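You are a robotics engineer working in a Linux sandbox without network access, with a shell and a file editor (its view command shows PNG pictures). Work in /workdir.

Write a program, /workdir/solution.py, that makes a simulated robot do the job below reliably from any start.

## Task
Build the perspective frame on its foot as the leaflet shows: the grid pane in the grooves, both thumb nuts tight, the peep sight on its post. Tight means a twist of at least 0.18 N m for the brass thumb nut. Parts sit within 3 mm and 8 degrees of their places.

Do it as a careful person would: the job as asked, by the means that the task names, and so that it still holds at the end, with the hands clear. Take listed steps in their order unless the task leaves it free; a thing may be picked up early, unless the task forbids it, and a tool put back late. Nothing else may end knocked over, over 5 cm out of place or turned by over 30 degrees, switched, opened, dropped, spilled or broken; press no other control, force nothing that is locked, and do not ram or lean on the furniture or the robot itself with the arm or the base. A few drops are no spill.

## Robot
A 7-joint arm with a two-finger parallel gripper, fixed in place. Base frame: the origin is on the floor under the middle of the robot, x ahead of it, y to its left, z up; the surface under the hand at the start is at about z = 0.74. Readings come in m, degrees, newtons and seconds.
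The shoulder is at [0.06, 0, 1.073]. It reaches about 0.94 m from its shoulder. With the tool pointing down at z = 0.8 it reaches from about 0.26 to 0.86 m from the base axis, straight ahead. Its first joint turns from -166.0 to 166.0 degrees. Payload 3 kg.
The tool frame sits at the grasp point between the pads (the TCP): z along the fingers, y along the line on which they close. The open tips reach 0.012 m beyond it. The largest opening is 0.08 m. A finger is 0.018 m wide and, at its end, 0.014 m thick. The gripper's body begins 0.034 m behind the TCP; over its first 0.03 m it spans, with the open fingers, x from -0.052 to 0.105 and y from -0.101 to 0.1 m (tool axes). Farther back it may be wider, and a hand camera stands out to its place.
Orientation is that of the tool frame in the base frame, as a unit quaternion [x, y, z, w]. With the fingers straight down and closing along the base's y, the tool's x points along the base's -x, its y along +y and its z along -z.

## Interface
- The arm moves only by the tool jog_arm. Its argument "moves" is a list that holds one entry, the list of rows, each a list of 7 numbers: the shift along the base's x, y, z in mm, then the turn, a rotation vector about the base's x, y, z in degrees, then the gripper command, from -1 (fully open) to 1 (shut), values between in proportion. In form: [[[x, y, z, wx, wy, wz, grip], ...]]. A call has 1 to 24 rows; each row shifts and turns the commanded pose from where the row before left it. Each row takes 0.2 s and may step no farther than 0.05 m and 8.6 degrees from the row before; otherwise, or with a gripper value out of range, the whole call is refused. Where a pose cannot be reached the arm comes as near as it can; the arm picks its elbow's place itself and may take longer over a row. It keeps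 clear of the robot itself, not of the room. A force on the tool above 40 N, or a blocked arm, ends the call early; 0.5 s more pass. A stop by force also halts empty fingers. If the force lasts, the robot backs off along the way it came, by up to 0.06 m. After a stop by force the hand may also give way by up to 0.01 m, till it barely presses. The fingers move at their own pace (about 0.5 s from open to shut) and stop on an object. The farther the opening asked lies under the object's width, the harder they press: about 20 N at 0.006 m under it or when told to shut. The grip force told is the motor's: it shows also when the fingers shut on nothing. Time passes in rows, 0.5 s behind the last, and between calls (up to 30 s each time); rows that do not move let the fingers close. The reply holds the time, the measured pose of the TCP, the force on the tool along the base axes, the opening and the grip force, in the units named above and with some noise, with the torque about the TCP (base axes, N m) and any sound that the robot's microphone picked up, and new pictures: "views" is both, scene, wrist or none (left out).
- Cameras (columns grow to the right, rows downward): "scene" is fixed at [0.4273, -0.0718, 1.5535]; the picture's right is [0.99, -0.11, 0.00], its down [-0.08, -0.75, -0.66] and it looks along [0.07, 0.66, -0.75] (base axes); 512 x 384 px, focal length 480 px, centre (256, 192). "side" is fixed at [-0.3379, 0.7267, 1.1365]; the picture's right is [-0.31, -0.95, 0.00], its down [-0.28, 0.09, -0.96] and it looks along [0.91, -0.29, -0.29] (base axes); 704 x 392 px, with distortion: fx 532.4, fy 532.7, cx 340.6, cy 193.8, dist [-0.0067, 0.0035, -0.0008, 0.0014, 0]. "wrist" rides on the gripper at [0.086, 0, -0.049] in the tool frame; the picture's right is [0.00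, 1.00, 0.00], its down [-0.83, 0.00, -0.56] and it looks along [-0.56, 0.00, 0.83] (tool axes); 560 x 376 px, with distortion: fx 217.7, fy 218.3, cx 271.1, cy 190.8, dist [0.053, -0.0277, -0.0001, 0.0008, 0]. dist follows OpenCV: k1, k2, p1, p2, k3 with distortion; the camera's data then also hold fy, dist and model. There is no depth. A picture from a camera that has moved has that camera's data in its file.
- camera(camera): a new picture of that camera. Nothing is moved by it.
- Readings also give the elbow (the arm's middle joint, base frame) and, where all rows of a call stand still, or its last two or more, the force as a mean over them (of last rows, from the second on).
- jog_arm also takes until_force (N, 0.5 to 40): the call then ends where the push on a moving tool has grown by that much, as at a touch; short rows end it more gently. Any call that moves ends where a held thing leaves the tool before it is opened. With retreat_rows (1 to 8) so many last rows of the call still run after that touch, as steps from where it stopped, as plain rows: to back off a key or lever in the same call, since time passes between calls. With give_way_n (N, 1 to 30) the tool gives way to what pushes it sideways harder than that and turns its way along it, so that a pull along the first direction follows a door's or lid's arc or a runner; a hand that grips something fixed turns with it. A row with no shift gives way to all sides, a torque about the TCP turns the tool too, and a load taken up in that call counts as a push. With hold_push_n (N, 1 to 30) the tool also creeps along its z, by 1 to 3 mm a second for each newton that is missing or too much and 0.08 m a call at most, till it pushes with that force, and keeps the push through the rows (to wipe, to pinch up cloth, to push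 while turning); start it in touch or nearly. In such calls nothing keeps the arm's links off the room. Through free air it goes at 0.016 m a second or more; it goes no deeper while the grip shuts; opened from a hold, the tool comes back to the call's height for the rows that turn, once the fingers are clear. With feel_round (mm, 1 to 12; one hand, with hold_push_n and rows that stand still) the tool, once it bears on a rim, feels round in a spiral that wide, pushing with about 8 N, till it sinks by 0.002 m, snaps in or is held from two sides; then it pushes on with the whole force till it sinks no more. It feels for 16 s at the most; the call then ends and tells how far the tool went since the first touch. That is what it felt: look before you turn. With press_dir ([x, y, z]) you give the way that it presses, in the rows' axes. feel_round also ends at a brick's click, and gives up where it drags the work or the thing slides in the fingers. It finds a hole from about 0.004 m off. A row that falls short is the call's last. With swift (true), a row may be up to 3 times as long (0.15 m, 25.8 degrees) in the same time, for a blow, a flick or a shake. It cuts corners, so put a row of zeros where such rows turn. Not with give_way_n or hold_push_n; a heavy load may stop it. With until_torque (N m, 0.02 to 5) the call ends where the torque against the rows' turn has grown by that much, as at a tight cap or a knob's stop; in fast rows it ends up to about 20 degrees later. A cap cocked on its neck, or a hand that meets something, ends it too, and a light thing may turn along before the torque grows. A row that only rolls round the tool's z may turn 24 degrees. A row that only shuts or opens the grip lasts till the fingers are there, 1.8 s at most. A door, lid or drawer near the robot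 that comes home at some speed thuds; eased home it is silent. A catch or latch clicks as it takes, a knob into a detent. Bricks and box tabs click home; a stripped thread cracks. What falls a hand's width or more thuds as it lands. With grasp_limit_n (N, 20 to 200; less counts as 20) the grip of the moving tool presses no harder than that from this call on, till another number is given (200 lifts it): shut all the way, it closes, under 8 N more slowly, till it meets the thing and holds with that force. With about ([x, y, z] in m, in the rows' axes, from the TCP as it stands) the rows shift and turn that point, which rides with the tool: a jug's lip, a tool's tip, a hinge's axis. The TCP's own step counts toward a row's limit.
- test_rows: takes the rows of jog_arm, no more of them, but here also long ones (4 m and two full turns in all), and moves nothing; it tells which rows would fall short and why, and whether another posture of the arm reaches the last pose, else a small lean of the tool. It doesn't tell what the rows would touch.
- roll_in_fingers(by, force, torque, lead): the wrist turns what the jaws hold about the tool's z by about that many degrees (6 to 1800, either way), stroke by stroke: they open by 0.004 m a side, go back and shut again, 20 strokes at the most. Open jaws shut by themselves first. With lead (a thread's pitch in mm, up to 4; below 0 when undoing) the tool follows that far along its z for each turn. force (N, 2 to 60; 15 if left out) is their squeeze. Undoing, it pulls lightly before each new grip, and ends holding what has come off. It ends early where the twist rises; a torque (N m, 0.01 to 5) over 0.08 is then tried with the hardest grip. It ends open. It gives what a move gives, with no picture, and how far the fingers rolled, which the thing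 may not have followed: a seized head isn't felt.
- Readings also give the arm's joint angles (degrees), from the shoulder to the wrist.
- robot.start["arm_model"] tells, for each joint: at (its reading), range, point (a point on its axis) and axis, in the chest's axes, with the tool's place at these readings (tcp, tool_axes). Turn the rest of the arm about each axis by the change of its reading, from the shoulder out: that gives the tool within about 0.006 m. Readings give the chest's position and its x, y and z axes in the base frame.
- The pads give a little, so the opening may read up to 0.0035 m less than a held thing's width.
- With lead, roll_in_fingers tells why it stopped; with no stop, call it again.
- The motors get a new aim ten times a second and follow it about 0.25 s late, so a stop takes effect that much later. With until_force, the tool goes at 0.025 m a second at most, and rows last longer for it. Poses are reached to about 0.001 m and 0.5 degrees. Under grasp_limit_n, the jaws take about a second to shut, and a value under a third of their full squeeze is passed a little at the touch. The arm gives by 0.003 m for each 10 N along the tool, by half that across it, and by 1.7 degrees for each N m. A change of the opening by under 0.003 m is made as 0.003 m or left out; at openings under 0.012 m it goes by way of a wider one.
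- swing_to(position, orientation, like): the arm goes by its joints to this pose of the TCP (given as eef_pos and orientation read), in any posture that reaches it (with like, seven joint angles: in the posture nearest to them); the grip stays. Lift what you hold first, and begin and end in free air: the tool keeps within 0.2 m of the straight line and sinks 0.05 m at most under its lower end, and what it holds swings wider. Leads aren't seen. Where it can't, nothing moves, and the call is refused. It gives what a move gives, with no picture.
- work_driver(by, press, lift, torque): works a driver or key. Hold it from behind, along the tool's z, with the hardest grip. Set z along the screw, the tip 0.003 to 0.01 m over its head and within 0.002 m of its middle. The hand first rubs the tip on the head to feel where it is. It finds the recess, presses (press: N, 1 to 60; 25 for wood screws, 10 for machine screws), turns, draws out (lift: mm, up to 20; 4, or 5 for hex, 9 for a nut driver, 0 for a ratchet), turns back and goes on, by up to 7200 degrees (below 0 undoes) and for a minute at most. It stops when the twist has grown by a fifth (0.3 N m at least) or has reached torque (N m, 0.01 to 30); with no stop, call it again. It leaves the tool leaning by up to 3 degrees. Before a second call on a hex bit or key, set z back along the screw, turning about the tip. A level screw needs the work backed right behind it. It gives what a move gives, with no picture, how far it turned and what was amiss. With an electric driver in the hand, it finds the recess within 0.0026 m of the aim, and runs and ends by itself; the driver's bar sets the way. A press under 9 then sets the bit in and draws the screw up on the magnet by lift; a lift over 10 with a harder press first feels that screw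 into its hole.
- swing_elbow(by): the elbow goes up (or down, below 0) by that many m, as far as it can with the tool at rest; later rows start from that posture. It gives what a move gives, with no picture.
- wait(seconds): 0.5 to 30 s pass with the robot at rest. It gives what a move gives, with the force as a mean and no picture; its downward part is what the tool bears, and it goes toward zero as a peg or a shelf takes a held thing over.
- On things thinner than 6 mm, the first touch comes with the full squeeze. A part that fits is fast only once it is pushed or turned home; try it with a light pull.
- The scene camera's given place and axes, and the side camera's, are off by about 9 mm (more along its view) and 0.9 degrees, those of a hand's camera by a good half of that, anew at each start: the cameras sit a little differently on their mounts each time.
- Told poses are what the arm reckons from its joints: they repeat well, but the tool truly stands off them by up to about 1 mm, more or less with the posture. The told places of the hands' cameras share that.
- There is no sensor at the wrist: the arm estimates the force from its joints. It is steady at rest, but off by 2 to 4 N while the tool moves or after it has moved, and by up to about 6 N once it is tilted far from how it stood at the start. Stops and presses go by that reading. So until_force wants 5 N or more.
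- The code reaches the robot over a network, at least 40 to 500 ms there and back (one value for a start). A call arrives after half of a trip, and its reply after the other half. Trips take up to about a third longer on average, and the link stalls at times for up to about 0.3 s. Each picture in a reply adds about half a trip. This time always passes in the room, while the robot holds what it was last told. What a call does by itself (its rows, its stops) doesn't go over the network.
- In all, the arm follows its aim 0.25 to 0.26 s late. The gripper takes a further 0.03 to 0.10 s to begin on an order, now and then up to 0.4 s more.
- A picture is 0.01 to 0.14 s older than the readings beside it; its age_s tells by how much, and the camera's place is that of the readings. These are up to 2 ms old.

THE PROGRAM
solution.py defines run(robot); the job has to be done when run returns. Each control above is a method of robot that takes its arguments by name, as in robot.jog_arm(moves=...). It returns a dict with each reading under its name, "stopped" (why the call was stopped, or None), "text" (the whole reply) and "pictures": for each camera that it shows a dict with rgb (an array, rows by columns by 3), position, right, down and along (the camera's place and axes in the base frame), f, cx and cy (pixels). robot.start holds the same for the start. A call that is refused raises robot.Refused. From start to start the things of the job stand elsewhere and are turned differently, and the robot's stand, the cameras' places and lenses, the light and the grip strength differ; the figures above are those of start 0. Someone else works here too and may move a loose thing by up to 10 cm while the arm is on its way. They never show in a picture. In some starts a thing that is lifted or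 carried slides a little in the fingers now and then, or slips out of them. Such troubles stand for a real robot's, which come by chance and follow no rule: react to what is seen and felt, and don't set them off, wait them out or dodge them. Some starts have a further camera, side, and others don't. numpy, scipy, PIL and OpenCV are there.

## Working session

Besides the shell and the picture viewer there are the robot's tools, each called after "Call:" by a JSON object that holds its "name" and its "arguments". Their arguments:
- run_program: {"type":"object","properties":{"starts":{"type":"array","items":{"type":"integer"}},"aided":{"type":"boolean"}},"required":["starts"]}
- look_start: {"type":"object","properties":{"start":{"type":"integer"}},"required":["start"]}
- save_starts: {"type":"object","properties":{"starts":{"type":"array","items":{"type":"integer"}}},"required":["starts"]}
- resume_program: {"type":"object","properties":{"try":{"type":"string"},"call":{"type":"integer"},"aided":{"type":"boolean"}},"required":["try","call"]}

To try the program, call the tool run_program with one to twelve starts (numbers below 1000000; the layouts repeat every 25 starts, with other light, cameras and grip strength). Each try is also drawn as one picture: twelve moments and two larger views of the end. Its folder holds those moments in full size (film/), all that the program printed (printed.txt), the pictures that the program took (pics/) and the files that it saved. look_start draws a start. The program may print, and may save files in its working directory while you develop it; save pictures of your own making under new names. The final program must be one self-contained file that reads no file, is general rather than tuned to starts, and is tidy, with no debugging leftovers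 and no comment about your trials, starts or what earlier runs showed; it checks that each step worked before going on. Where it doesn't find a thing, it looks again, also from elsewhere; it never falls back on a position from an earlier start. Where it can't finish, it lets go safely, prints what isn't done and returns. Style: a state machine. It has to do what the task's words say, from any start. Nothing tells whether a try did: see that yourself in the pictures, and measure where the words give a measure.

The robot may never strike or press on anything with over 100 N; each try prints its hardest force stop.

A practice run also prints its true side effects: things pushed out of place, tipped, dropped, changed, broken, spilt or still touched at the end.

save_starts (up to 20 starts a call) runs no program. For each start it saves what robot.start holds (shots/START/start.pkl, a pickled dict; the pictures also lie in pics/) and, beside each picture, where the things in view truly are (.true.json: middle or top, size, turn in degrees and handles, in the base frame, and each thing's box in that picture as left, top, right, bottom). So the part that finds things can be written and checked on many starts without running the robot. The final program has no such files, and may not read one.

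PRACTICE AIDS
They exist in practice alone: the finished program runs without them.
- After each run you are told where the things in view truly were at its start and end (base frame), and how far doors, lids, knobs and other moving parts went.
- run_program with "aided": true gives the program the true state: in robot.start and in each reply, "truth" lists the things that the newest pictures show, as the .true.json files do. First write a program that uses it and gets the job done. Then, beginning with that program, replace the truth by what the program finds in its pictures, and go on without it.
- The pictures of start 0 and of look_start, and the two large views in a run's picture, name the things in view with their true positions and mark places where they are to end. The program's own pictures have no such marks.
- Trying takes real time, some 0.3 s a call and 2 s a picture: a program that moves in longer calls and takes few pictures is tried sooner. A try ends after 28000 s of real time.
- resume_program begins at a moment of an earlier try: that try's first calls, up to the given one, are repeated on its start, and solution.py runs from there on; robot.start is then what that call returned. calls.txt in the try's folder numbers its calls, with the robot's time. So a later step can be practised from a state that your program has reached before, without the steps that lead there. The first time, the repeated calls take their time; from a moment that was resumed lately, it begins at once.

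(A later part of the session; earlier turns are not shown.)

```bash
cd /workdir && cat src/f_job.py
```

```text
# --------------------------------------------------------------------------------------
# The job, as a state machine. Each state does one thing, checks it, and names the next state
# --------------------------------------------------------------------------------------
OVERVIEW = [(-110, -70, 250, 10, 0), (-250, -110, 250, 90, 12), (-130, -40, 250, 175, 0), (0, -70, 240, 235, 18),
            (70, -40, 240, 180, 12), (280, -100, 240, 165, 0), (230, -120, 240, 90, 15), (0, -130, 240, 90, -18),
            (130, -90, 240, 10, 0)]
RINGS = [(1, 0, 0), (1.5, -70, 20), (1.25, 40, -25), (0.7, -130, 0)]
HUNCH, FAINT, FOUND, SURE = 0.25, 0.38, 0.48, 0.58
STEPS, TRIES, PICKS, FAULTS, ROLLS = 320, 8, 12, 4, 16
TWIST, LEAST_TWIST = 0.25, 0.22
ENTRY = 14 * MM
SEATED = 2 * MM
NUT_GRIP = 16.5 * MM
HOLD_DOUBT = np.r_[np.array([0.18, 0.3, 0.34]) * MM, np.radians([0.3, 0.4, 0.1])]
SLIDE = np.r_[np.array([2, 0, 2]) * MM, np.radians([0.5, 4, 0.2])]
SUPPORT = operator.attrgetter("support")


class Setback(Exception):
    """A step did not go as it should."""


class NoWay(Setback):
    """The hand cannot get there."""


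class Part:
    """place is None while the part is in the hand or not found. merit tells how well the pictures bear the place out.

    steepest is the greatest slant of the hand with which the part may be seated.
    """

    def __init__(self, kind):
        self.kind = kind
        self.place = self.seat = None
        self.pictures, self.merit, self.confirmed = [], 0.0, False
        self.steepest = 90.0


class Bench:
    """Where everything is believed to be."""

    def __init__(self):
        self.board = self.foot = None
        self.parts = [Part(kind) for kind in (PANE, SILL, RAIL, STILE, STILE, POST, NUT, NUT, SIGHT)]

    def things(self, without=None):
        things = [(BOARD, self.board), (FOOT, self.foot), (ROOM, self.board)]
        return things + [(part.kind.shape, part.place) for part in self.parts if part is not without and part.place is not None]

    def move_foot(self, foot):
        for part in self.parts:
            if part.seat:
                part.place = foot @ inverse(self.foot) @ part.place
        self.foot = foot


def apart(shape, first, second):
    """How far any corner of the shape moves from one place to the other."""
    return np.linalg.norm(carry(first, shape.hull) - carry(second, shape.hull), axis=1).max()


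class Job:
    """hold is the tool's pose in the axes of the part that it holds, grasp the same as it was first felt or seen."""

    def __init__(self, robot):
        self.robot = robot
        self.mishaps = (Setback, robot.Refused, ValueError)
        self.arm = Arm(robot)
        self.bench = Bench()
        self.seats = leaflet_steps()
        self.mount, self.scene_camera, self.pale = CAMERA_MOUNT, None, None
        self.seat = self.part = self.origin = None
        self.hold = self.grasp = self.width = self.doubt = None
        self.twin = self.lean = self.release = None
        self.furthest = self.tries = self.picks = self.faults = self.rounds = 0
        self.trouble = "it took too many steps"

    def run(self):
        state = self.survey
        state = DEBUG.resume(self) or state  # DEBUG
        for _ in range(STEPS):
            DEBUG.state(self, state)  # DEBUG
            try:
                state = state()
            except self.mishaps as setback:
                DEBUG.setback(setback)  # DEBUG
                self.trouble, self.tries, state = str(setback), self.tries + 1, self.recover
            if state is None or self.tries >= TRIES:
                break
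            if DEBUG.late(): break  # DEBUG
        self.finish()

    # ---- moving ----
    def planner(self, part=None):
        planner = Planner(self.arm.linkage, self.bench, part, self.seat)
        if self.hold is not None:
            planner.slack = SLACKS[-1]
        return planner

    def check_hold(self):
        arm = self.arm
        if self.hold is None or (abs(arm.opening - self.width) < 1.5 * MM and "left the tool" not in arm.stopped):
            return
        arm.rest(3)
        self.width, self.faults = arm.opening, FAULTS
        if arm.opening > 1.5 * MM:
            raise Setback(f"the {self.part.kind.name} turned in the fingers")
        self.hold = None
        raise Setback(f"the {self.part.kind.name} slipped out of the fingers")

    def expect(self, arrived):
        why = self.arm.stopped
        self.check_hold()
        if not arrived:
            raise Setback(f"the hand was stopped: {why}")

    def travel(self, goal, opening=None):
        """Takes the hand, and what it holds, to the goal over everything in the way. An empty hand arrives with the opening."""
        arm = self.arm
        if opening is not None and opening < arm.opening - 1 * MM:
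            arm.grip(opening)
        load = np.zeros((0, 3)) if self.hold is None else carry(inverse(self.hold), self.part.kind.skin)
        way, over = offset(arm.pose, goal), None
        if np.linalg.norm(way[:3]) > 12 * MM or np.linalg.norm(way[3:]) > 0.1:
            start = arm.aim
            route = self.planner().route(start, arm.joints, goal, round(arm.opening, 3), load)
            if route is None:
                raise NoWay("there is no free way for the hand")
            top, over, *postures = route
            if top is not start:
                self.expect(arm.move(top))
            self.expect(arm.swing(over, *postures))
        if over is not goal:
            self.expect(arm.move(goal) if self.hold is None else arm.move(goal, until_force=14))
        if opening is not None and opening > arm.opening + 1 * MM:
            arm.grip(opening)

    def set_down(self, tool, opening):
        """Lowers the held part until it bears on something or the tool is at this pose, and lets it go."""
        self.travel(shift(z=APPROACH) @ tool)
        for way, force in ((8 * MM, 9), (0, 6)):
            if not self.arm.move(shift(z=way) @ tool, until_force=force):
                break
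        self.check_hold()
        self.let_go(opening)

    def let_go(self, opening):
        self.hold = None
        self.arm.grip(opening)
        self.expect(self.arm.move(pose(withdrawal(self.arm.pose) * APPROACH) @ self.arm.aim))

    def aim(self, height, aside=(0, 0)):
        """The tool pose that puts the held part this high over its seat, leaning no more than the arm's reach calls for."""
        def leaning(lean):
            return self.bench.foot @ shift(*aside) @ self.seat.course(height, lean) @ self.twin @ self.hold

        stretches = self.arm.linkage.solve(np.array([leaning(self.lean), leaning(0)]))[1]
        return leaning(np.interp(FULL_STRETCH - 0.8 * MM, stretches, [self.lean, 0]))

    def height(self):
        return (self.arm.pose - self.aim(0))[2, 3]

    def astray(self):
        """How far the hand stands beside the part's course, along the foot's axes."""
        return np.abs((self.arm.pose - self.aim(self.height()))[:3, 3] @ self.bench.foot[:3, :2])

    def lower(self, bottom=-4 * MM):
        """Lowers the part along its course, slowly where it may meet something. True if it met nothing."""
        top, slow = self.height(), self.seat.depth - ENTRY
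        heights = np.r_[np.arange(top, slow, -2 * MM), np.arange(min(top, slow), 6 * MM, -5 * MM),
                        np.arange(min(top, slow, 6 * MM), bottom, -2 * MM)][1:]
        heights = np.r_[heights[heights > bottom], bottom]
        free = all(self.arm.follow([self.aim(height) for height in stretch], until_force=force)
                   for stretch, force in ((heights[heights >= slow], 5), (heights[heights < slow], 8)))
        self.check_hold()
        DEBUG.err(self, 'lowered')  # DEBUG
        return free

    def wiggle(self, sink=3 * MM):
        """Works the part to and fro over the spot that it is aimed at, while it sinks a little."""
        heights = self.height() - np.linspace(0.8 * MM, sink, 23)
        way = [self.aim(height, 1.7 * MM * math.sin(row * np.pi / 2) * turn(Z, 23 * row)[:2, 0]) for row, height in enumerate(heights)]
        self.expect(self.arm.follow(way))
        DEBUG.err(self, 'wiggled')  # DEBUG

    def feel(self):
        self.arm.rest(3, hold_push_n=self.seat.press, feel_round=2, press_dir=[0, 0, -1])
        DEBUG.err(self, 'felt')  # DEBUG

    # ---- looking ----
    def look(self):
        self.arm.rest(views="wrist")
        picture = Picture(self.arm.reply["pictures"]["wrist"], self.arm, self.mount)
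        DEBUG.picture(self)  # DEBUG
        self.check_hold()
        return picture

    def look_from_afar(self):
        DEBUG.calls += 1  # DEBUG
        return Picture(self.robot.camera(camera="scene")["pictures"]["scene"])

    def look_from(self, tools):
        pictures = []
        for tool in tools:
            with contextlib.suppress(NoWay):
                self.travel(tool, FULL_OPENING)
                pictures.append(self.look())
        if len(pictures) < 2:
            raise Setback("the camera cannot get a good view")
        return pictures

    def look_round(self):
        """Pictures of all sides from high over where the hand stands."""
        arm, pictures = self.arm, []
        over = shift(*arm.pose[:2, 3], TABLE_HEIGHT + 0.42)
        self.expect(arm.move(pose(over[:3, 3], arm.pose[:3, :3]), until_force=15))
        for heading in range(0, 360, 90):
            tool = over @ turn(Z, heading) @ POINTING_DOWN
            joints, strain = arm.linkage.posture(tool)
            if np.isfinite(strain[0]):
                self.expect(arm.swing(tool, arm.joints, joints[0]))
                pictures.append(self.look())
        return pictures

    def overview(self, rise):
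        """Pictures of the whole bench; from other places each time that it has been looked over in vain."""
        wider, back, twist = RINGS[self.rounds % len(RINGS)]
        self.rounds += 1
        planner = self.planner()
        views = [self.bench.board @ spot(x * wider, y + back, z + rise, heading + twist) @ turn(Y, pitch) @ POINTING_DOWN
                 for x, y, z, heading, pitch in OVERVIEW]
        return self.look_from([view[0] for view in map(planner.within_reach, views) if view])

    def recognise(self, part, pictures, bar=SURE):
        """Whether the pictures surely show the part where it was, in a free holder or on its course into the seat.

        Its place is kept if it has more merit than the bar.
        """
        bench, kind, seat = self.bench, part.kind, self.seat
        things = bench.things(part)
        taken = np.array([place[:3, 3] for _, place in things])
        guesses = [bench.board @ holder for holder in HOLDERS.get(kind, ())]
        guesses = [guess for guess in guesses if np.linalg.norm(taken - guess[:3, 3], axis=1).min() > 0.02]
        if part.place is not None:
            guesses.append(part.place)
        if part is self.part:
            guesses += [bench.foot @ seat.course(height) @ turn(Y, cocked) for height in np.arange(0, seat.depth, 4 * MM)
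                        for cocked in ((0, 2, -2, 4, -4) if kind in (SILL, RAIL) else (0,))]
        best = Search(pictures, kind, self.pale, things, bench.board).expected(guesses)
        DEBUG.say('  guess', kind.name, best and ('%.2f %.2f' % (best.merit, best.support), DEBUG.where(best.place, kind)))  # DEBUG
        part.pictures, part.merit = pictures, best.merit if best else 0.0
        part.place = best.place if part.merit > bar else None
        return part.merit > SURE

    def search(self, part, pictures, bar):
        """Whether the pictures show the part anywhere, with at least this merit."""
        fit = Search(pictures, part.kind, self.pale, self.bench.things(part), self.bench.board).best() if part.kind is not PANE else None
        DEBUG.say('  search', part.kind.name, fit and ('%.2f' % fit.merit, DEBUG.where(fit.place, part.kind)))  # DEBUG
        if fit and part.place is not None:
            bar = part.merit + 0.2 * ramp(np.linalg.norm(carry(fit.place - part.place, part.kind.shape.middle)), 0, 0.06)
        if fit and fit.merit > bar:
            part.place, part.merit = fit.place, fit.merit
        return part.place is not None

    def locate(self, pictures):
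        """Finds all loose parts anew: first those that are where they are expected, then the others, longest first."""
        loose = sorted((part for part in self.bench.parts if not part.seat), key=lambda part: part is self.part)
        missing = [part for part in loose if not self.recognise(part, pictures)]
        for part in self.bench.parts:
            part.confirmed = False
            if part in missing:
                self.search(part, pictures, HUNCH if part is self.part else FOUND)

    def measure_hold(self, picture, suspect=False):
        """Finds in the picture just how the part sits in the fingers. False if it has slid; a suspect needs less proof."""
        kind, tool, things = self.part.kind, picture.tool, self.bench.things()

        def fitted(slip):
            return Fit([picture], kind.shape, tool @ slip @ inverse(self.grasp), self.doubt + SLIDE, things, (6, 4, 3, 2, 1.5, 1.5), tool)

        steady = slid = Fit([picture], kind.close_up, tool @ inverse(self.grasp), self.doubt, things, (3, 2, 1.5, 1.5), tool)
        if kind is not PANE:
            slid = fitted(np.eye(4))
            if slid.support < 0.55:
                other = max((fitted(shift(x * MM, 0, z * MM) @ turn(Y, pitch)) for x, z in ((0, 0), (4, 0), (-4, 0), (0, 4), (0, 8))
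                             for pitch in (0, 5, -5, 11, -11, 18, -18, 27, -27)), key=SUPPORT)
                DEBUG.say('  other %.2f' % other.support, DEBUG.step(offset(tool, other.place @ self.grasp)))  # DEBUG
                slid = other if other.support > slid.support + 0.15 else slid
        proof = max(0.4, steady.support + (0.06 if suspect else 0.2))
        moved = slid.support > proof and apart(kind.shape, slid.place, steady.place) > 1.2 * MM
        DEBUG.say('  hold %.2f' % steady.support, DEBUG.step(offset(tool, steady.place @ self.grasp)), 'slid %.2f' % slid.support, DEBUG.step(offset(tool, slid.place @ self.grasp)), 'SLID' * bool(moved))  # DEBUG
        self.hold = inverse((slid if moved else steady).place) @ tool
        DEBUG.fit(picture, [(kind.shape, tool @ inverse(self.hold))])  # DEBUG
        if moved:
            self.grasp, self.faults = self.hold, self.faults + 1
        elif steady.support < 0.3 and kind.colour == "wood":
            self.faults = FAULTS
        return not moved and self.faults < FAULTS

    def pane_has_slid(self):
        """Whether the scene camera, which sees the held pane from the side, shows it elsewhere than it should be."""
        tool, things = self.arm.pose, self.bench.things()
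        picture = self.look_from_afar()
        picture.camera, picture.screens = self.scene_camera, [(PALM, tool), (finger_shape(0.004, 1.5), tool)]
        steady = Fit([picture], PANE.shape, tool @ inverse(self.hold), HOLD_DOUBT * 4, things, (2, 1.5, 1.5), tool)
< truncated lines 309-385 >
    def find(self):
        """Looks for the part from close by where it is believed to be."""
        part, before = self.part, self.part.place
        pictures = self.look_from(self.planner().viewpoints(carry(before, part.kind.shape.middle), 3))
        if not self.recognise(part, pictures, FAINT) and not self.search(part, pictures, FOUND):
            raise Setback(f"the {part.kind.name} is not where it seemed to be")
        if part.merit > SURE or np.linalg.norm(carry(part.place - before, part.kind.shape.middle)) < 0.04:
            part.merit, part.confirmed, self.rounds = 1.0, True, 0
        return self.choose

    def pick(self):
        """Grasps the part. One that is already on its way into the seat is not lifted."""
        arm, bench, part, seat = self.arm, self.bench, self.part, self.seat
        kind, planner = part.kind, self.planner(part)
        self.picks += 1
        if self.picks > PICKS:
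            raise Setback(f"{seat.name} does not go into place")
        on_course = seat.holds(inverse(bench.foot) @ part.place, 4 * MM, seat.depth - 0.5 * MM)
        picking = planner.picking(part.place, not on_course and kind is not PANE)
        if picking is None:
            part.merit = 0.0
            raise Setback(f"there is no way to grasp the {kind.name}")
        effort, number, tool, opening = picking
        grasp, square, width = inverse(part.place) @ tool, grasps_of(kind).poses[number], grasps_of(kind).widths[number]
        DEBUG.say('  picking %.1f' % effort, DEBUG.where(tool), 'grasp', grasp[:3, 3] * 1000, width, opening, 'on course' * bool(on_course))  # DEBUG
        back = pose(withdrawal(tool) * APPROACH)
        self.travel(back @ tool, opening)
        if not self.refit(self.look()):
            return self.find
        tool = part.place @ grasp
        self.expect(arm.move(pose(withdrawal(tool) * 25 * MM) @ tool))
        self.expect(arm.move(tool, until_force=10))
        arm.grip(0)
        DEBUG.say('  opening %.1f' % (arm.opening * 1000))  # DEBUG
        askew = abs(offset(square, grasp)[3])
        if not max(1.5 * MM, width - 4 * MM) < arm.opening < width + 4 * MM + askew * 20 * MM:
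            self.let_go(opening)
            raise Setback(f"the fingers missed the {kind.name}")
        self.hold = self.grasp = nudge(grasp if on_course else square, offset(tool, arm.pose) * [1, 0, 1, 0, 1, 0])
        self.doubt = HOLD_DOUBT + [0, 0, 0, askew, 0, 0]
        self.width = min(arm.opening, width + 0.5 * MM) if askew > 0.1 else arm.opening
        self.faults, self.release = 0, opening
        self.origin, part.place, part.confirmed = part.place, None, False
        if on_course:
            self.twin = min(kind.twins, key=lambda twin: apart(kind.shape, bench.foot @ seat.place @ twin, self.origin))
            self.lean = 0.0
            return self.tighten if kind is NUT else self.press
        self.expect(arm.move(shift(z=max(APPROACH, planner.lift(self.origin))) @ arm.aim, until_force=20))
        return self.examine

    def refit(self, picture):
        """Brings the part's place up to date with a picture from just above it. False if it seems to be gone."""
        part, kind, things = self.part, self.part.kind, self.bench.things(self.part)
        flat = angle_between(kind.levelled(part.place)[:3, 2], part.place[:3, 2]) < 1.5
        guess = kind.levelled(part.place) if flat else part.place
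        fit = Fit([picture] + part.pictures, kind.shape, guess, spread(1, 0.5, 0.02 if flat else 1, 2), things, (3, 2, 1.5, 1.5))
        close = Fit([picture], kind.close_up, fit.place, spread(0.7, 0.3, 0.02 if flat else 0.5, 1), things, (5, 4, 3, 2, 1.5, 1.5))
        DEBUG.say('  refit %.2f %.2f' % (fit.support, close.support), DEBUG.step(offset(part.place, fit.place)), DEBUG.step(offset(fit.place, close.place)))  # DEBUG
        DEBUG.fit(picture, [(kind.shape, close.place)])  # DEBUG
        part.place = close.place if close.support > 0.5 else fit.place
        return close.support > 0.35 or part.confirmed

    def examine(self):
        """Sees how the part is held. If that is unclear, or has done no good, the part is to be grasped anew."""
        if self.part.kind is PANE:
            self.hold = self.grasp = min((twin @ self.grasp for twin in PANE.twins), key=lambda hold: np.abs(hold - PANE_HOLD).sum())
            self.doubt = HOLD_DOUBT
            return self.regrip if self.faults else self.carry
        if self.part.kind is not SIGHT:
            self.measure_hold(self.look(), self.faults > 0)
        return self.park if self.faults >= FAULTS else self.carry

    def carry(self):
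        """Takes the held part to just over its seat, or to a parking place if it can't be seated like this."""
        seating = self.planner(self.part).seating(self.hold, self.width, self.arm.joints)
        if seating is None:
            return self.regrip if self.part.kind is PANE else self.park
        self.twin, self.lean, self.release = seating
        DEBUG.say('  seating', self.lean, self.release, DEBUG.where(self.aim(0)))  # DEBUG
        try:
            self.travel(self.aim(self.seat.depth + HOVER))
        except NoWay:
            self.part.steepest = max(35, slant(self.aim(0)) - 8)
            raise
        picture = self.look()
        steady = self.measure_hold(picture)
        self.measure_foot(picture)
        if not steady:
            return self.park if self.faults >= FAULTS else self.carry
        if self.part.kind is PANE:
            return self.regrip if self.pane_has_slid() else self.slot
        return self.insert

    def park(self):
        """Sets the part down where it can be grasped in a better way."""
        parking = self.planner(self.part).parking(self.hold, self.width)
        _, place, tool, opening = parking or (0, self.origin, self.origin @ self.hold, self.width + 7 * MM)
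        DEBUG.say('  parking', parking is not None, DEBUG.where(tool), DEBUG.where(place, self.part.kind))  # DEBUG
        self.set_down(tool, opening)
        self.part.place = place
        return self.find

    def regrip(self):
        """Stands the pane on its edge and slides the loosened fingers to its middle, where the camera looks down one end."""
        arm = self.arm
        place = self.planner(self.part).standing(self.hold)
        if place is None:
            raise Setback("there is no place to stand the grid pane")
        DEBUG.say('  standing', DEBUG.where(place), DEBUG.where(place @ self.hold))  # DEBUG
        self.travel(shift(z=30 * MM) @ place @ self.hold)
        if arm.move(shift(z=10 * MM) @ place @ self.hold, until_force=9):
            arm.move(shift(z=-4 * MM) @ place @ self.hold, 2 * MM, until_force=6)
        self.check_hold()
        arm.grip(13 * MM)
        arrived = arm.move(place @ PANE_HOLD, 12 * MM)
        arm.grip(0)
        self.hold = nudge(PANE_HOLD, offset(place @ PANE_HOLD, arm.pose) * [1, 0, 1, 0, 1, 0])
        self.width, self.doubt, self.faults = PANE_SIZE[1] * MM, HOLD_DOUBT * [1, 1, 1, 1, 0.1, 1], 0
        self.expect(arrived)
        picture = self.look()
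        along = pane_shift(picture, picture.tool @ inverse(self.hold))
        DEBUG.say('  along %.2f' % (along * 1000))  # DEBUG
        self.hold = self.grasp = shift(x=-along) @ self.hold
        DEBUG.fit(picture, [(PANE.shape, picture.tool @ inverse(self.hold))])  # DEBUG
        self.expect(arm.move(shift(z=30 * MM) @ arm.aim))
        return self.carry

    def insert(self):
        self.expect(self.arm.move(self.aim(self.seat.depth + 5 * MM), until_force=10))
        DEBUG.err(self, 'over')  # DEBUG
        return self.tighten if self.part.kind is NUT else self.press

    def press(self):
        """Works the part down its course until it is home.

        A bar would cock in the fingers if one end caught under a rod's thin tip, so it is always worked past there.
        """
        seat, remedies = self.seat, [self.wiggle, self.wiggle, self.feel]
        shoulder = seat.depth - ROD_TIP
        if seat.guide and self.height() > shoulder + 3 * MM and self.lower(shoulder + 1.5 * MM):
            self.wiggle(self.height() - shoulder + 2 * MM)
            self.wiggle(2 * MM)
        self.lower()
        fruitless, lowest = 0, self.height()
        while self.height() > SEATED:
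            cocked = seat.guide and not self.measure_hold(self.look(), True)
            if cocked or fruitless == len(remedies):
                self.faults += FAULTS // 2
                raise Setback(f"{seat.name} does not go in")
            remedies[fruitless]()
            self.lower()
            fruitless += 1
            if self.height() < lowest - 6 * MM:
                fruitless, lowest = 0, self.height()
        self.let_go(self.release)
        return self.inspect

    def slot(self):
        """Feeds the pane into one groove and then the other, each corner shaking across its groove as it sinks."""
        arm, seat = self.arm, self.seat
        end = math.copysign(1, self.hold[0, 3] + 20 * MM)

        def tipped(height, inward, raised, aside=0.0, askew=0.0):
            corner = spot(end * PANE_SIZE[0] / 2, 0, 0, 90 - end * 90)
            tip = corner @ spot(-inward, aside, 0, askew) @ turn(Y, raised) @ inverse(corner)
            return self.aim(seat.depth + height * MM) @ inverse(self.hold) @ tip @ self.hold

        def shaking(rows):
            return zip(np.linspace(0, 1, rows), np.sin(np.linspace(0, rows * np.pi / 3, rows)))

        self.faults += 1
        self.expect(arm.move(tipped(4, 3, 2.5)))
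        DEBUG.err(self, 'over')  # DEBUG
        self.expect(arm.follow([tipped(1.5 - 5.5 * part, 3, 2.5, 1.6 * side) for part, side in shaking(24)]))
        DEBUG.err(self, 'first')  # DEBUG
        self.expect(arm.move(tipped(-4, -1.4, 2.5), 1.5 * MM))
        DEBUG.err(self, 'pushed')  # DEBUG
        self.expect(arm.follow([tipped(-4, -1.4, 2 - 2 * part, 0, 0.8 * side) for part, side in shaking(48)]))
        DEBUG.err(self, 'second')  # DEBUG
        arm.follow([self.aim(seat.depth - sunk * MM) for sunk in range(5, 16)], until_force=7 + 1.5 * self.lean)
        DEBUG.err(self, 'entered')  # DEBUG
        top = np.inf
        while 8 * MM < self.height() < min(top - 3 * MM, seat.depth - seat.entry) and self.astray()[0] < 2.5 * MM:
            top = self.height()
            self.lower()
        if self.height() > 8 * MM:
            raise Setback("the grid pane does not go into its grooves")
        self.let_go(self.release)
        return self.inspect

    def tighten(self):
        """Sets the nut on its rod and turns it until it bears on the rail and the twist has risen.

        Once the nut is on its thread, the fingers take it as deep as they can without sweeping over the rail.
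        """
        arm = self.arm
        self.lower()
        height = self.height()
        self.hold = pose(NUT_GRIP * Z, self.hold[:3, :3])
        seated, self.hold, twists, slips = self.aim(0)[:3, 3], None, 0, 0
        for number in range(ROLLS):
            if (number or height < 5 * MM) and np.linalg.norm(seated + height * Z - arm.pose[:3, 3]) > 1 * MM:
                arm.grip(self.release)
                arm.move(pose(seated + height * Z, arm.aim[:3, :3]), until_force=8)
            torque = TWIST if slips < 2 else LEAST_TWIST
            arm.read(self.robot.roll_in_fingers(by=200 if twists else 480, force=15, torque=torque, lead=1))
            DEBUG.say('  rolled', [x[:90] for x in arm.reply["text"].split(chr(10)) if x.startswith(('fingers', 'strokes', 'stopped', 'sound'))], 'off', (DEBUG.B[:3, :3].T @ (arm.pose[:3, 3] - seated) * 1000).round(1), 'op %.1f' % (arm.opening * 1000))  # DEBUG
            twists = twists + 1 if "rose to the torque" in arm.stopped else 0
            slips += "strokes slip" in arm.stopped
            if twists == 2 or arm.opening < self.width - 4 * MM:
                break
            height = max(0, height - arm.reply["fingers rolled"] / 360 * MM)
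        self.let_go(self.release)
        if twists < 2:
            raise Setback(f"{self.seat.name} does not get tight")
        return self.inspect

    def inspect(self):
        """Checks in a picture that the part is in its seat."""
        part, bench = self.part, self.bench
        picture = self.look()
        self.measure_foot(picture)
        place = bench.foot @ self.seat.place @ self.twin
        fit = Fit([picture], part.kind.close_up, place, spread(1, 1, 1, 10 if part.kind is NUT else 2), bench.things())
        DEBUG.say('  inspect %.2f %.0f' % (fit.support, fit.amount), DEBUG.step(offset(place, fit.place)))  # DEBUG
        DEBUG.fit(picture, [(part.kind.shape, fit.place)])  # DEBUG
        part.place = fit.place
        if fit.support < 0.45 or not self.seat.holds(inverse(bench.foot) @ fit.place):
            return self.find
        part.seat = self.seat
        return self.choose

    def recover(self):
        """Backs the hand off. A part that is well into its seat is let go there, not drawn out again."""
        arm, seat = self.arm, self.seat
        if self.hold is not None and self.lean is not None and -ENTRY < self.height() < seat.depth and self.astray().max() < 15 * MM:
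            height, pane = self.height(), self.part.kind is PANE
            well_in = height < seat.depth - seat.entry and (self.astray() < [2.5 * MM if pane else 5 * MM, 6 * MM]).all()
            if well_in and not (pane and self.pane_has_slid()):
                self.part.place = self.bench.foot @ seat.course(height) @ self.twin
                self.let_go(self.release)
                return self.find
            arm.follow([self.aim(step) for step in np.arange(height + 3 * MM, seat.depth + HOVER, 4 * MM)], until_force=15)
        rise = 30 * MM
        if self.hold is not None:
            self.faults += 1
            rise = max(rise, self.planner(self.part).lift(arm.pose @ inverse(self.hold)))
        arm.move(shift(z=rise) @ arm.pose, until_force=15)
        self.check_hold()
        return self.examine if self.hold is not None else self.review if self.part else self.survey

    def finish(self):
        """Sets down what the hand still holds, clears the hand away, and tells what is left undone."""
        arm = self.arm
        for step in (self.recover, self.park):
            with contextlib.suppress(*self.mishaps):
                if self.hold is not None:
                    step()
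        with contextlib.suppress(*self.mishaps):
            if self.hold is not None:
                arm.move(shift(z=-0.3) @ arm.pose, until_force=8)
                arm.grip(self.width + 12 * MM)
            arm.move(shift(z=80 * MM) @ arm.pose, until_force=15)
        undone = [seat.name for seat in self.seats if seat not in [part.seat for part in self.bench.parts]]
        print(f"Stopped because {self.trouble}. Not done: {', '.join(undone)}." if undone else "The frame is built.")


def run(robot):
    job = Job(robot)
    try:  # DEBUG
        job.run()  # DEBUG
    finally:  # DEBUG
        DEBUG.save()  # DEBUG
```

```bash
cd /workdir && sed -n 305,388p src/f_job.py
```

```text
        tool, things = self.arm.pose, self.bench.things()
        picture = self.look_from_afar()
        picture.camera, picture.screens = self.scene_camera, [(PALM, tool), (finger_shape(0.004, 1.5), tool)]
        steady = Fit([picture], PANE.shape, tool @ inverse(self.hold), HOLD_DOUBT * 4, things, (2, 1.5, 1.5), tool)
        slid = max((Fit([picture], PANE.shape, tool @ shift(z=z * MM) @ turn(Y, pitch) @ inverse(self.hold), HOLD_DOUBT + SLIDE, things, frame=tool)
                    for z in (0, 6, 12) for pitch in (0, 4, -4, 8, -8, 12, -12, 17, -17, 23, -23)), key=SUPPORT)
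        DEBUG.say('  scene steady %.2f best %.2f n%.0f' % (steady.support, slid.support, slid.amount), DEBUG.step(offset(tool, slid.place @ self.hold)))  # DEBUG
        return slid.amount > 25 and slid.support > steady.support + 0.1 and apart(PANE.shape, slid.place, tool @ inverse(self.hold)) > 6 * MM

    def measure_foot(self, picture):
        bench = self.bench
        screens = [thing for thing in bench.things() if thing[0] is not FOOT]
        if self.hold is not None:
            screens.append((self.part.kind.shape, picture.tool @ inverse(self.hold)))
        fit = Fit([picture], FOOT, bench.foot, spread(0.6, 0.3, 0.05, 0.1), screens, (3, 2, 1.5, 1.5), picture.tool)
        DEBUG.say('  foot %.2f %.0f' % (fit.support, fit.amount), DEBUG.step(offset(bench.foot @ self.seat.place, fit.place @ self.seat.place)))  # DEBUG
        DEBUG.fit(picture, [(FOOT, fit.place)])  # DEBUG
        if fit.support > 0.5:
            bench.move_foot(fit.place)

    # ---- states ----
    def survey(self):
        """Finds the board from afar, then the foot and the parts from above."""
        arm, bench = self.arm, self.bench
        scene = self.look_from_afar()
        rough = find_board([scene], arm.linkage.shoulder)
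        if rough is None or self.tries % 2:
            rough = find_board([scene, *self.look_round()], arm.linkage.shoulder)
        if rough is None:
            raise Setback("the parts board is nowhere to be seen")
        bench.board = bench.foot = rough
        pictures = self.overview(0)
        closer = find_board(pictures, arm.linkage.shoulder)
        self.mount, bench.board, bench.foot, support = calibrate(pictures, rough if closer is None else closer)
        if support < 0.6:
            raise Setback("the board and the foot are not clear to see")
        DEBUG.B = bench.board  # DEBUG
        DEBUG.say('calibration %.2f' % support, DEBUG.step(offset(CAMERA_MOUNT, self.mount)))  # DEBUG
        self.pale = pale_wood(pictures, bench.foot)
        self.locate(pictures)
        self.scene_camera = align(scene, bench.things(), bench.board @ inverse(rough) @ scene.camera)
        DEBUG.say('scene %.2f' % Fit([scene], FOOT, bench.foot, spread(.1, .1, .01, .01), [], (1.5,)).support)  # DEBUG
        self.rounds = 0
        return self.choose

    def review(self):
        """Looks the bench over again, since a part that fell or was moved may have disturbed others."""
        pictures = self.overview(50)
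        for part in self.bench.parts:
            if part.kind is POST:
                part.seat = None
        self.locate(pictures)
        if self.part.place is None:
            raise Setback(f"the {self.part.kind.name} is nowhere to be seen")
        self.part.merit = 0.0
        return self.choose

    def choose(self):
        """Takes up the first step of the leaflet that is not done, with the part that is nearest to it."""
        bench = self.bench
        seat = next((seat for seat in self.seats if seat not in [part.seat for part in bench.parts]), None)
        if seat is None:
            return None
        if self.seats.index(seat) > self.furthest:
            self.furthest = self.seats.index(seat)
            self.tries = self.picks = self.rounds = 0
        if seat is not self.seat:
            target = (bench.foot @ seat.place)[:3, 3]
            self.lean = None
            self.seat, self.part = seat, min((part for part in bench.parts if part.kind is seat.kind and not part.seat),
                                             key=lambda part: np.inf if part.place is None else np.linalg.norm(part.place[:3, 3] - target))
        part = self.part
        if part.place is None:
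            return self.review
        if part.merit < SURE:
            return self.find
        if part.kind is not NUT and seat.holds(inverse(bench.foot) @ part.place):
            part.seat = seat
            return self.choose
        return self.pick

    def find(self):
        """Looks for the part from close by where it is believed to be."""
        part, before = self.part, self.part.place
```

```bash
cd /workdir && cat src/a_geometry.py src/b_models.py
```

```text
import contextlib
import functools
import itertools
import math
import operator

import cv2
import numpy as np
from scipy import ndimage
from scipy.spatial import cKDTree
from scipy.spatial.transform import Rotation

MM = 1e-3
X, Y, Z = np.eye(3)


# --------------------------------------------------------------------------------------
# Poses (4 x 4 matrices, metres) and solids
# --------------------------------------------------------------------------------------
def pose(position=(0, 0, 0), rotation=None):
    matrix = np.eye(4)
    matrix[:3, 3] = position
    if rotation is not None:
        matrix[:3, :3] = rotation
    return matrix


def shift(x=0.0, y=0.0, z=0.0):
    return pose((x, y, z))


def turn(axis, degrees):
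    vector = np.asarray(axis, float) * math.radians(degrees)
    return pose(rotation=cv2.Rodrigues(vector)[0])


def inverse(matrix):
    return np.linalg.inv(matrix)


def carry(matrix, points):
    """Points moved by a pose, or by each of a stack of poses."""
    if matrix.ndim > 2:
        return points @ np.swapaxes(matrix[..., :3, :3], -1, -2) + matrix[..., None, :3, 3]
    return points @ matrix[:3, :3].T + matrix[:3, 3]


def stack(positions, rotation_vectors):
    poses = np.tile(np.eye(4), (len(positions), 1, 1))
    poses[:, :3, :3] = Rotation.from_rotvec(rotation_vectors).as_matrix()
    poses[:, :3, 3] = positions
    return poses


def rotation_vector(rotation):
    return Rotation.from_matrix(rotation[:3, :3]).as_rotvec()


def slant(tools):
    """How far the fingers point away from straight down, in degrees."""
    return np.degrees(np.arccos(np.clip(-tools[..., 2, 2], -1, 1)))


def nudge(matrix, step):
    """The pose shifted by step[:3] and turned by step[3:], both in its own axes."""
    return matrix @ pose(step[:3], cv2.Rodrigues(np.array(step[3:], float))[0])


def offset(first, second):
    """The step that nudges the first pose onto the second."""
    between = inverse(first) @ second
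    return np.r_[between[:3, 3], rotation_vector(between)]


def unit(vector):
    return vector / np.maximum(np.linalg.norm(vector, axis=-1, keepdims=True), 1e-12)


def angle_between(first, second):
    return math.degrees(math.acos(np.clip(unit(first) @ unit(second), -1, 1)))


def ramp(value, low, high):
    return np.clip((value - low) / (high - low), 0, 1)


def rectangle(x0, x1, y0, y1):
    return np.array([[x0, y0], [x1, y0], [x1, y1], [x0, y1]], float)


def centred(width, depth, x=0.0, y=0.0):
    return rectangle(x - width / 2, x + width / 2, y - depth / 2, y + depth / 2)


def ring(diameter, x=0.0, y=0.0, sides=20):
    angles = np.arange(sides) * 2 * np.pi / sides
    return np.c_[x + diameter / 2 * np.cos(angles), y + diameter / 2 * np.sin(angles)]


ALONG_X = pose(rotation=np.c_[Y, Z, X])
ALONG_Y = pose(rotation=np.c_[X, Z, -Y])


class Shape:
    """A rigid thing as convex solids plus the lines that show on it. Sizes are given in mm.

    gloom is the brightness under which edges on it count for less, as they might be mere grain.
    """

    def __init__(self, spacing=2.0, gloom=20):
        self.spacing, self.gloom = spacing, gloom
        self.solids = []
        self.corners = []
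        self.lines = []

    def solid(self, outline, low, high, frame=np.eye(4)):
        sides = np.roll(outline, -1, 0) - outline
        outward = unit(np.c_[sides[:, 1], -sides[:, 0], np.zeros(len(sides))])
        normals = np.vstack([outward, Z, -Z]) @ frame[:3, :3].T
        reach = np.r_[np.sum(outward[:, :2] * outline, 1), high, -low] * MM
        self.solids.append((normals, reach + normals @ frame[:3, 3]))
        corners = np.vstack([np.c_[outline, np.full(len(outline), z)] for z in (low, high)])
        self.corners.append(carry(frame, corners * MM))
        return self

    def line(self, start, end, first, second, frame=np.eye(4), kind=0):
        """A line between two faces. Kind 0 is a crease, 1 shows only in outline, 2 is a dark stroke, 3 a hole's rim."""
        start, end = np.array(start, float), np.array(end, float)
        count = max(1, round(np.linalg.norm(end - start) / self.spacing))
        points = start + (np.arange(count)[:, None] + 0.5) / count * (end - start)
        axes = np.array([unit(end - start), first, second]) @ frame[:3, :3].T
        self.lines.append(np.c_[carry(frame, points * MM), np.tile(np.r_[axes.ravel(), kind], (count, 1))])
        return self

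    def mark(self, outline, level, facing=1, frame=np.eye(4), kind=0):
        for start, end in zip(outline, np.roll(outline, -1, 0)):
            self.line((*start, level), (*end, level), facing * Z, facing * Z, frame, kind)
        return self

    def bore(self, diameter, x, y, low, high, frame=np.eye(4)):
        outline = ring(diameter, x, y, 12)
        return self.mark(outline, high, 1, frame, 3).mark(outline, low, -1, frame, 3)

    def prism(self, outline, low, high, frame=np.eye(4), pieces=None, ends=(True, True)):
        for piece in [outline] if pieces is None else pieces:
            self.solid(piece, low, high, frame)
        following = np.roll(outline, -1, 0)
        sides = following - outline
        outward = unit(np.c_[sides[:, 1], -sides[:, 0], np.zeros(len(sides))])
        for k, (start, end) in enumerate(zip(outline, following)):
            for level, cap, shown in ((low, -Z, ends[0]), (high, Z, ends[1])):
                if shown:
                    self.line((*start, level), (*end, level), outward[k], cap, frame)
            rounded = outward[k] @ outward[k - 1] > 0.8
            self.line((*start, low), (*start, high), outward[k], outward[k - 1], frame, int(rounded))
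        return self

    def finish(self):
        table = np.vstack(self.lines) if self.lines else np.zeros((0, 13))
        self.points, self.tangents, self.first, self.second = (table[:, k:k + 3] for k in (0, 3, 6, 9))
        self.kinds = table[:, 12].astype(int)
        self.hull = np.vstack(self.corners) if self.corners else self.points
        self.middle = (self.hull.min(0) + self.hull.max(0)) / 2
        self.radius = np.linalg.norm(self.hull - self.middle, axis=1).max()
        return self

    def blocks(self, eye, points, margin=0.25 * MM):
        """Which of the points this shape hides from the eye (both in the shape's own axes)."""
        hidden = np.zeros(len(points), bool)
        rays = points - eye
        along = np.clip(rays @ (self.middle - eye) / np.sum(rays * rays, 1), 0, 1)
        near = np.flatnonzero(np.linalg.norm(eye + along[:, None] * rays - self.middle, axis=1) < self.radius + abs(margin))
        if not len(near):
            return hidden
        for normals, reach in self.solids:
            slope = rays[near] @ normals.T
            slope[np.abs(slope) < 1e-12] = 1e-12
            meet = (reach - margin - normals @ eye) / slope
            enter = np.where(slope < 0, meet, 0).max(1)
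            leave = np.where(slope > 0, meet, 1).min(1)
            hidden[near] |= enter < leave
        return hidden

    def holds(self, points, margin=0.0):
        """Which of the points (in the shape's own axes) lie inside it, or within the margin of it."""
        inside = np.zeros(points.shape[:-1], bool)
        for normals, reach in self.solids:
            inside |= (points @ normals.T - reach).max(-1) < margin
        return inside

    def skin(self, spacing, depth=0.0):
        """Points spread over the surface, moved inward by depth."""
        found = []
        for (normals, reach), corners in zip(self.solids, self.corners):
            low, high = corners.min(0) + depth, corners.max(0) - depth
            steps = [np.linspace(a, b, max(2, math.ceil((b - a) / spacing) + 1)) for a, b in zip(low, high)]
            grid = np.stack(np.meshgrid(*steps), -1).reshape(-1, 3)
            beyond = grid @ normals.T - reach + depth
            outmost = beyond.max(1)
            near = np.abs(outmost) < spacing / 2
            grid = grid[near] - normals[beyond[near].argmax(1)] * outmost[near, None]
            found.append(grid[(grid @ normals.T - reach + depth).max(1) < 0.3 * MM])
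        return np.vstack(found)


class Relief:
    """The height of things over the table, on a millimetre grid in the board's axes."""

    SIZE = np.array([1200, 900])

    def __init__(self, board, things):
        self.back = inverse(board)
        self.heights = np.zeros(self.SIZE, np.float32)
        self.layers = {0: self.heights}
        for shape, place in things:
            for solid, corners in zip(shape.solids, shape.corners):
                self.add(*solid, corners, self.back @ place)

    def cells(self, points):
        return np.clip(np.rint(points[..., :2] / MM + self.SIZE / 2).astype(int), 0, self.SIZE - 1)

    def add(self, normals, reach, corners, place):
        cells = self.cells(carry(place, corners))
        low, high = cells.min(0), cells.max(0) + 1
        normals = normals @ place[:3, :3].T
        xs, ys = ((np.arange(low[k], high[k]) - self.SIZE[k] / 2) * MM for k in (0, 1))
        top, bottom = np.full((len(xs), len(ys)), np.inf), -np.inf
        for (x, y, z), limit in zip(normals, reach + normals @ place[:3, 3]):
            level = (limit - x * xs[:, None] - y * ys) / math.copysign(max(abs(z), 1e-6), z)
            top, bottom = (np.minimum(top, level), bottom) if math.copysign(1, z) > 0 else (top, np.maximum(bottom, level))
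        patch = self.heights[low[0]:high[0], low[1]:high[1]]
        patch[:] = np.where(top > bottom, np.maximum(patch, top), patch)

    def gaps(self, points, berth=0):
        """How high points lie over whatever stands within berth (mm) of them."""
        if berth not in self.layers:
            form = cv2.MORPH_ELLIPSE if berth < 12 else cv2.MORPH_RECT
            self.layers[berth] = cv2.dilate(self.heights, cv2.getStructuringElement(form, (2 * berth + 1,) * 2))
        points = carry(self.back, points)
        cells = self.cells(points)
        return points[..., 2] - self.layers[berth][cells[..., 0], cells[..., 1]]

    def settle(self, places, points):
        """The poses raised or lowered until the points (in their axes) just touch what is under them."""
        places = places.copy()
        places[..., 2, 3] -= self.gaps(carry(places, points)).min(-1)
        return places


# --------------------------------------------------------------------------------------
# The kit. Board axes: x along its length, y away from the robot, z up from the table (mm)
# --------------------------------------------------------------------------------------
TABLE_HEIGHT = 0.74
BOARD_SIZE = (680, 310)
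BOARD_TOP = 12
FOOT_SIZE = (240, 190)
FOOT_TOP = 36
ROD_X, ROD_Y, ROD_TOP = 90, 60, 178
ROD_TIP = 9.5 * MM
MORTISE_Y, MORTISE_DEPTH = -68, 14
SILL_FLOOR = 12
STILE_HEIGHT = 110
STILE_BORE = -2.5
RAIL_HEIGHT = 12
POST_SHOULDER = 60.5
PANE_SIZE = (163, 3.6, 109)
HALF_TURN = turn(Z, 180)


def spot(x, y, z, heading=0.0):
    return shift(x * MM, y * MM, z * MM) @ turn(Z, heading)


def board_shape():
    shape = Shape(10).prism(centred(*BOARD_SIZE), 0, BOARD_TOP)
    shape.solid(centred(176, 22, 240, 90), BOARD_TOP, 30).solid(centred(34, 26, 200, 0), BOARD_TOP, 28.5)
    for x, y in itertools.product((1, -1), repeat=2):
        shape.solid(centred(30, 8, x * 113, y * 99.5), BOARD_TOP, 21)
        shape.solid(centred(8, 30, x * 124.5, y * 88), BOARD_TOP, 21)
    for x in (183, 247):
        shape.solid(ring(6, x, -86, 8), BOARD_TOP, 17)
    for y in (-50, 50):
        shape.solid(ring(6, -305, y, 8), BOARD_TOP, 48)
    return shape.finish()


def foot_shape():
    shape = Shape(4).prism(centred(*FOOT_SIZE), 16, FOOT_TOP, ends=(False, True))
    shape.mark(centred(18.8, 10.8, 0, MORTISE_Y), FOOT_TOP).mark(rectangle(-110, -20, -83, -67), FOOT_TOP)
    for side in (1, -1):
        shape.prism(ring(6, side * ROD_X, ROD_Y, 16), FOOT_TOP, ROD_TOP, ends=(False, False))
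    return shape.finish()


def room_shape():
    """The leaflet, leaning back behind the board, and the wall behind it."""
    leaflet = np.array([[174, 0], [330, 0], [330, 272], [318, 272]], float)
    return Shape().solid(leaflet, -215, 215, ALONG_X).solid(rectangle(-700, 700, 330, 500), 0, 900).finish()


def sill_shape():
    section = np.array([[-13.4, 0], [13.4, 0], [13.4, 18], [11, 18], [9.4, SILL_FLOOR],
                        [-9.4, SILL_FLOOR], [-11, 18], [-13.4, 18]])
    pieces = [rectangle(-13.4, 13.4, 0, SILL_FLOOR), section[1:5], section[[5, 6, 7, 0]]]
    shape = Shape(2.5).prism(section, -108, 108, ALONG_X, pieces)
    for side in (1, -1):
        shape.bore(7, side * ROD_X, 0, 0, SILL_FLOOR)
    return shape.finish()


def rail_shape():
    shape = Shape(2.5).prism(centred(216, 18), 0, RAIL_HEIGHT)
    for side in (1, -1):
        shape.bore(7, side * ROD_X, 0, 0, RAIL_HEIGHT)
    return shape.finish()


def stile_shape():
    section = np.array([[-11.5, -9], [11.5, -9], [11.5, -2.5], [5.5, -2.5], [5.5, 2.5], [11.5, 2.5],
                        [11.5, 9], [-11.5, 9]])
    pieces = [rectangle(-11.5, 5.5, -9, 9), rectangle(0, 11.5, -9, -2.5), rectangle(0, 11.5, 2.5, 9)]
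    return Shape().prism(section, 0, STILE_HEIGHT, pieces=pieces).bore(7, STILE_BORE, 0, 0, STILE_HEIGHT).finish()


def pane_shape():
    shape = Shape(3).prism(centred(*PANE_SIZE[:2]), 0, PANE_SIZE[2])
    for face in (1, -1):
        for x in range(-72, 73, 24):
            shape.line((x, face, 6.5), (x, face, 102.5), face * Y, face * Y, kind=2)
        for z in np.arange(6.5, 103, 24):
            shape.line((-72, face, z), (72, face, z), face * Y, face * Y, kind=2)
    return shape.finish()


def nut_shape():
    shape = Shape(1.5).prism(ring(28, sides=14), 4, 14).prism(ring(14, sides=14), 0, 4, ends=(True, False))
    return shape.bore(6.6, 0, 0, 0, 14).finish()


def post_shape():
    return Shape().prism(centred(18, 10), 0, POST_SHOULDER).prism(centred(11, 6), POST_SHOULDER, 70.5).finish()


def sight_shape():
    shape = Shape(1.5, 6).prism(centred(20, 14), 0, 16).prism(ring(30, 0, 29, 28), -2.5, 2.5, ALONG_Y)
    return shape.bore(7, 0, 29, -2.5, 2.5, ALONG_Y).finish()


class Kind:
    """What is known of one sort of part.

    rests: the turns that lay it on one of its steady sides. twins: the turns that leave it unchanged.
    grips: for the jaws, (closing axis, width, points to close on), in mm.
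    close_up: the shape to look for from between the fingers, if that is another.
    """

    def __init__(self, name, shape, colour, rests, twins, grips, close_up=None):
        self.name, self.shape, self.colour, self.grips = name, shape, colour, grips
        self.close_up = close_up or shape
        self.rests = [np.eye(4)] + [turn(axis, degrees) for axis, degrees in rests]
        middle = pose(shape.middle)
        self.twins = [np.eye(4)] + [middle @ turn(axis, degrees) @ inverse(middle) for axis, degrees in twins]
        self.skin = shape.skin(4 * MM)
        core = shape.skin(2 * MM, 1.6 * MM)
        self.core = core[np.random.default_rng(0).permutation(len(core))[:60]]

    def levelled(self, place):
        """The place turned about the part's middle until it lies on the nearest steady side."""
        ups = [place[:3, :3] @ (rest @ twin)[2, :3] for rest in self.rests for twin in self.twins]
        up = max(ups, key=lambda direction: direction[2])
        centre = pose(carry(place, self.shape.middle))
        return centre @ turn(unit(np.cross(up, Z)), angle_between(up, Z)) @ inverse(centre) @ place


ON_ANY_SIDE = [(X, 90), (X, -90), (Y, 90), (Y, -90)]
ANY_WAY_ROUND = [(X, 180), (Y, 180), (Z, 180)]
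ALONG_A_BAR = (0, 28.5, 50, 72, 96)
SILL = Kind("sill", sill_shape(), "wood", [(X, 90), (X, -90), (X, 180)], [(Z, 180)],
            [(Y, 26.8, [(x, 0, 12) for x in ALONG_A_BAR]), (Z, 18, [(x, 0, 9) for x in ALONG_A_BAR])])
RAIL = Kind("head rail", rail_shape(), "wood", [(X, 90), (X, -90), (X, 180)], ANY_WAY_ROUND,
            [(axis, width, [(x, 0, 6) for x in ALONG_A_BAR]) for axis, width in ((Y, 18), (Z, 12))])
STILE = Kind("stile", stile_shape(), "wood", ON_ANY_SIDE, [(X, 180)],
             [(axis, width, [(0, 0, z) for z in (98, 80, 55)]) for axis, width in ((X, 23), (Y, 18))])
PANE = Kind("grid pane", pane_shape(), "grid", [(X, 90)], ANY_WAY_ROUND,
            [(Y, 3.6, [(x, 0, 99) for x in (8, 30, 50, 58, 70)])],
            Shape(0.8).prism(centred(*PANE_SIZE[:2]), 0, PANE_SIZE[2]).finish())
NUT = Kind("thumb nut", nut_shape(), "brass", [(X, 90), (X, -90), (X, 180)], [(Z, k * 360 / 14) for k in range(1, 14)],
           [(axis, 27.3, [(0, 0, 10)]) for axis in (X, Y)])
POST = Kind("post", post_shape(), "wood", ON_ANY_SIDE, [(Z, 180)],
            [(axis, width, [(0, 0, z) for z in (51, 38, 20)]) for axis, width in ((X, 18), (Y, 10))])
SIGHT = Kind("peep sight", sight_shape(), "black", [(X, 99), (X, -99), (Y, 80), (Y, -80), (Y, 90)], [(Z, 180)],
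             [(Y, 14, [(0, 0, 10)]), (Y, 5, [(0, 0, 30)]), (X, 20, [(0, 0, 7)]), (X, 30, [(0, 0, 29)])])
BOARD, FOOT, ROOM = board_shape(), foot_shape(), room_shape()
HOLDERS = {STILE: [spot(-302.5, 50, BOARD_TOP), spot(-302.5, -50, BOARD_TOP)],
           PANE: [spot(240, 90, 16)], POST: [spot(200, 0, 16)]}


class Seat:
    """A part's place in the foot's axes.

    The part goes in from depth mm above it, is safe to let go after entry mm, and is pressed home with press
    newtons. It is steered by its bottom at first, and by a point guide mm higher once it is well in.
    """

    def __init__(self, name, kind, place, depth, entry=14, press=8, guide=0):
        self.name, self.kind, self.place, self.press = name, kind, place, press
        self.depth, self.entry, self.guide = depth * MM, entry * MM, guide * MM

    def course(self, height, lean=0.0):
        """The part's pose at this height over the seat, leaning towards the robot by lean degrees."""
        entering = (5 * MM, 12 * MM) if self.kind is PANE else (ROD_TIP, 3 * ROD_TIP)
        pivot = shift(*self.place[:2, 3], self.place[2, 3] + height + self.guide * ramp(self.depth - height, *entering))
        return pivot @ turn(X, lean) @ inverse(pivot) @ shift(z=height) @ self.place

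    def holds(self, place, reach=2.5 * MM, rise=2.5 * MM):
        """Whether a part at this place (in the foot's axes) is in the seat, or no more than rise above it."""
        middle = self.kind.shape.middle
        way = carry(place, middle) - carry(self.place, middle)
        turns = [inverse(self.place @ twin) @ place for twin in self.kind.twins]
        angle = min(angle_between(off[:3, 2], Z) if self.kind is NUT else math.degrees(np.linalg.norm(rotation_vector(off)))
                    for off in turns)
        return np.linalg.norm(way[:2]) < reach and -reach < way[2] < rise and angle < 7


def leaflet_steps():
    floor = FOOT_TOP + SILL_FLOOR
    head = floor + STILE_HEIGHT
    crown = head + RAIL_HEIGHT
    socket = FOOT_TOP - MORTISE_DEPTH
    return [Seat("the sill", SILL, spot(0, ROD_Y, FOOT_TOP), ROD_TOP - FOOT_TOP, guide=SILL_FLOOR / 2),
            Seat("the right stile", STILE, spot(ROD_X + STILE_BORE, ROD_Y, floor, 180), ROD_TOP - floor),
            Seat("the left stile", STILE, spot(-ROD_X - STILE_BORE, ROD_Y, floor), ROD_TOP - floor),
            Seat("the grid pane", PANE, spot(0, ROD_Y, floor), STILE_HEIGHT, entry=8, guide=100),
            Seat("the head rail", RAIL, spot(0, ROD_Y, head), ROD_TOP - head, guide=RAIL_HEIGHT / 2),
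            Seat("the right thumb nut", NUT, spot(ROD_X, ROD_Y, crown), ROD_TOP - crown),
            Seat("the left thumb nut", NUT, spot(-ROD_X, ROD_Y, crown), ROD_TOP - crown),
            Seat("the post", POST, spot(0, MORTISE_Y, socket), MORTISE_DEPTH, entry=5, press=12),
            Seat("the peep sight", SIGHT, spot(0, MORTISE_Y, socket + POST_SHOULDER), 9.5, entry=4, press=12)]


# --------------------------------------------------------------------------------------
# The hand, in tool axes
# --------------------------------------------------------------------------------------
CAMERA_TILT = math.radians(34.2)
CAMERA_MOUNT = pose((0.0858, 0, -0.0484), np.c_[Y, [-math.cos(CAMERA_TILT), 0, -math.sin(CAMERA_TILT)],
                                                [-math.sin(CAMERA_TILT), 0, math.cos(CAMERA_TILT)]])
POINTING_DOWN = pose(rotation=np.diag([-1.0, 1.0, -1.0]))
PANE_HOLD = spot(8, 0, 99, 180) @ POINTING_DOWN


def palm_shape():
    body = np.array([[-32, -126], [32, -126], [32, -90], [21, -34], [-21, -34], [-32, -90]], float)
    shape = Shape().solid(body, -103, 103, ALONG_Y).solid(rectangle(-52, -20, -18, 18), -86, -44)
    shape.solid(centred(27, 27), -23, 4, CAMERA_MOUNT)
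    shape.solid(np.array([[20, -100], [26, -110], [90, -68], [84, -58]], float), -6, 6, ALONG_Y)
    shape.solid(ring(96, sides=12), -265, -105).solid(rectangle(-38, 38, -92, 0), -160, -105)
    return shape.finish()


@functools.lru_cache(maxsize=None)
def finger_shape(opening, spare=0.0):
    """Both fingers at this opening (m), made thicker all round by spare (mm)."""
    shape = Shape()
    inner = opening / 2 / MM - spare
    for side in (np.eye(4), HALF_TURN):
        shape.solid(rectangle(-9 - spare, 9 + spare, inner, inner + 14 + 2 * spare), -9, 12 + spare, side)
        shank = np.array([[inner + 7, -40], [inner + 27 + 2 * spare, -40], [inner + 27 + 2 * spare, -28],
                          [inner + 16 + 2 * spare, -7], [inner + 3, -7]])
        shape.solid(shank, -10.5 - spare, 10.5 + spare, side @ ALONG_X)
    return shape.finish()


PALM = palm_shape()
```

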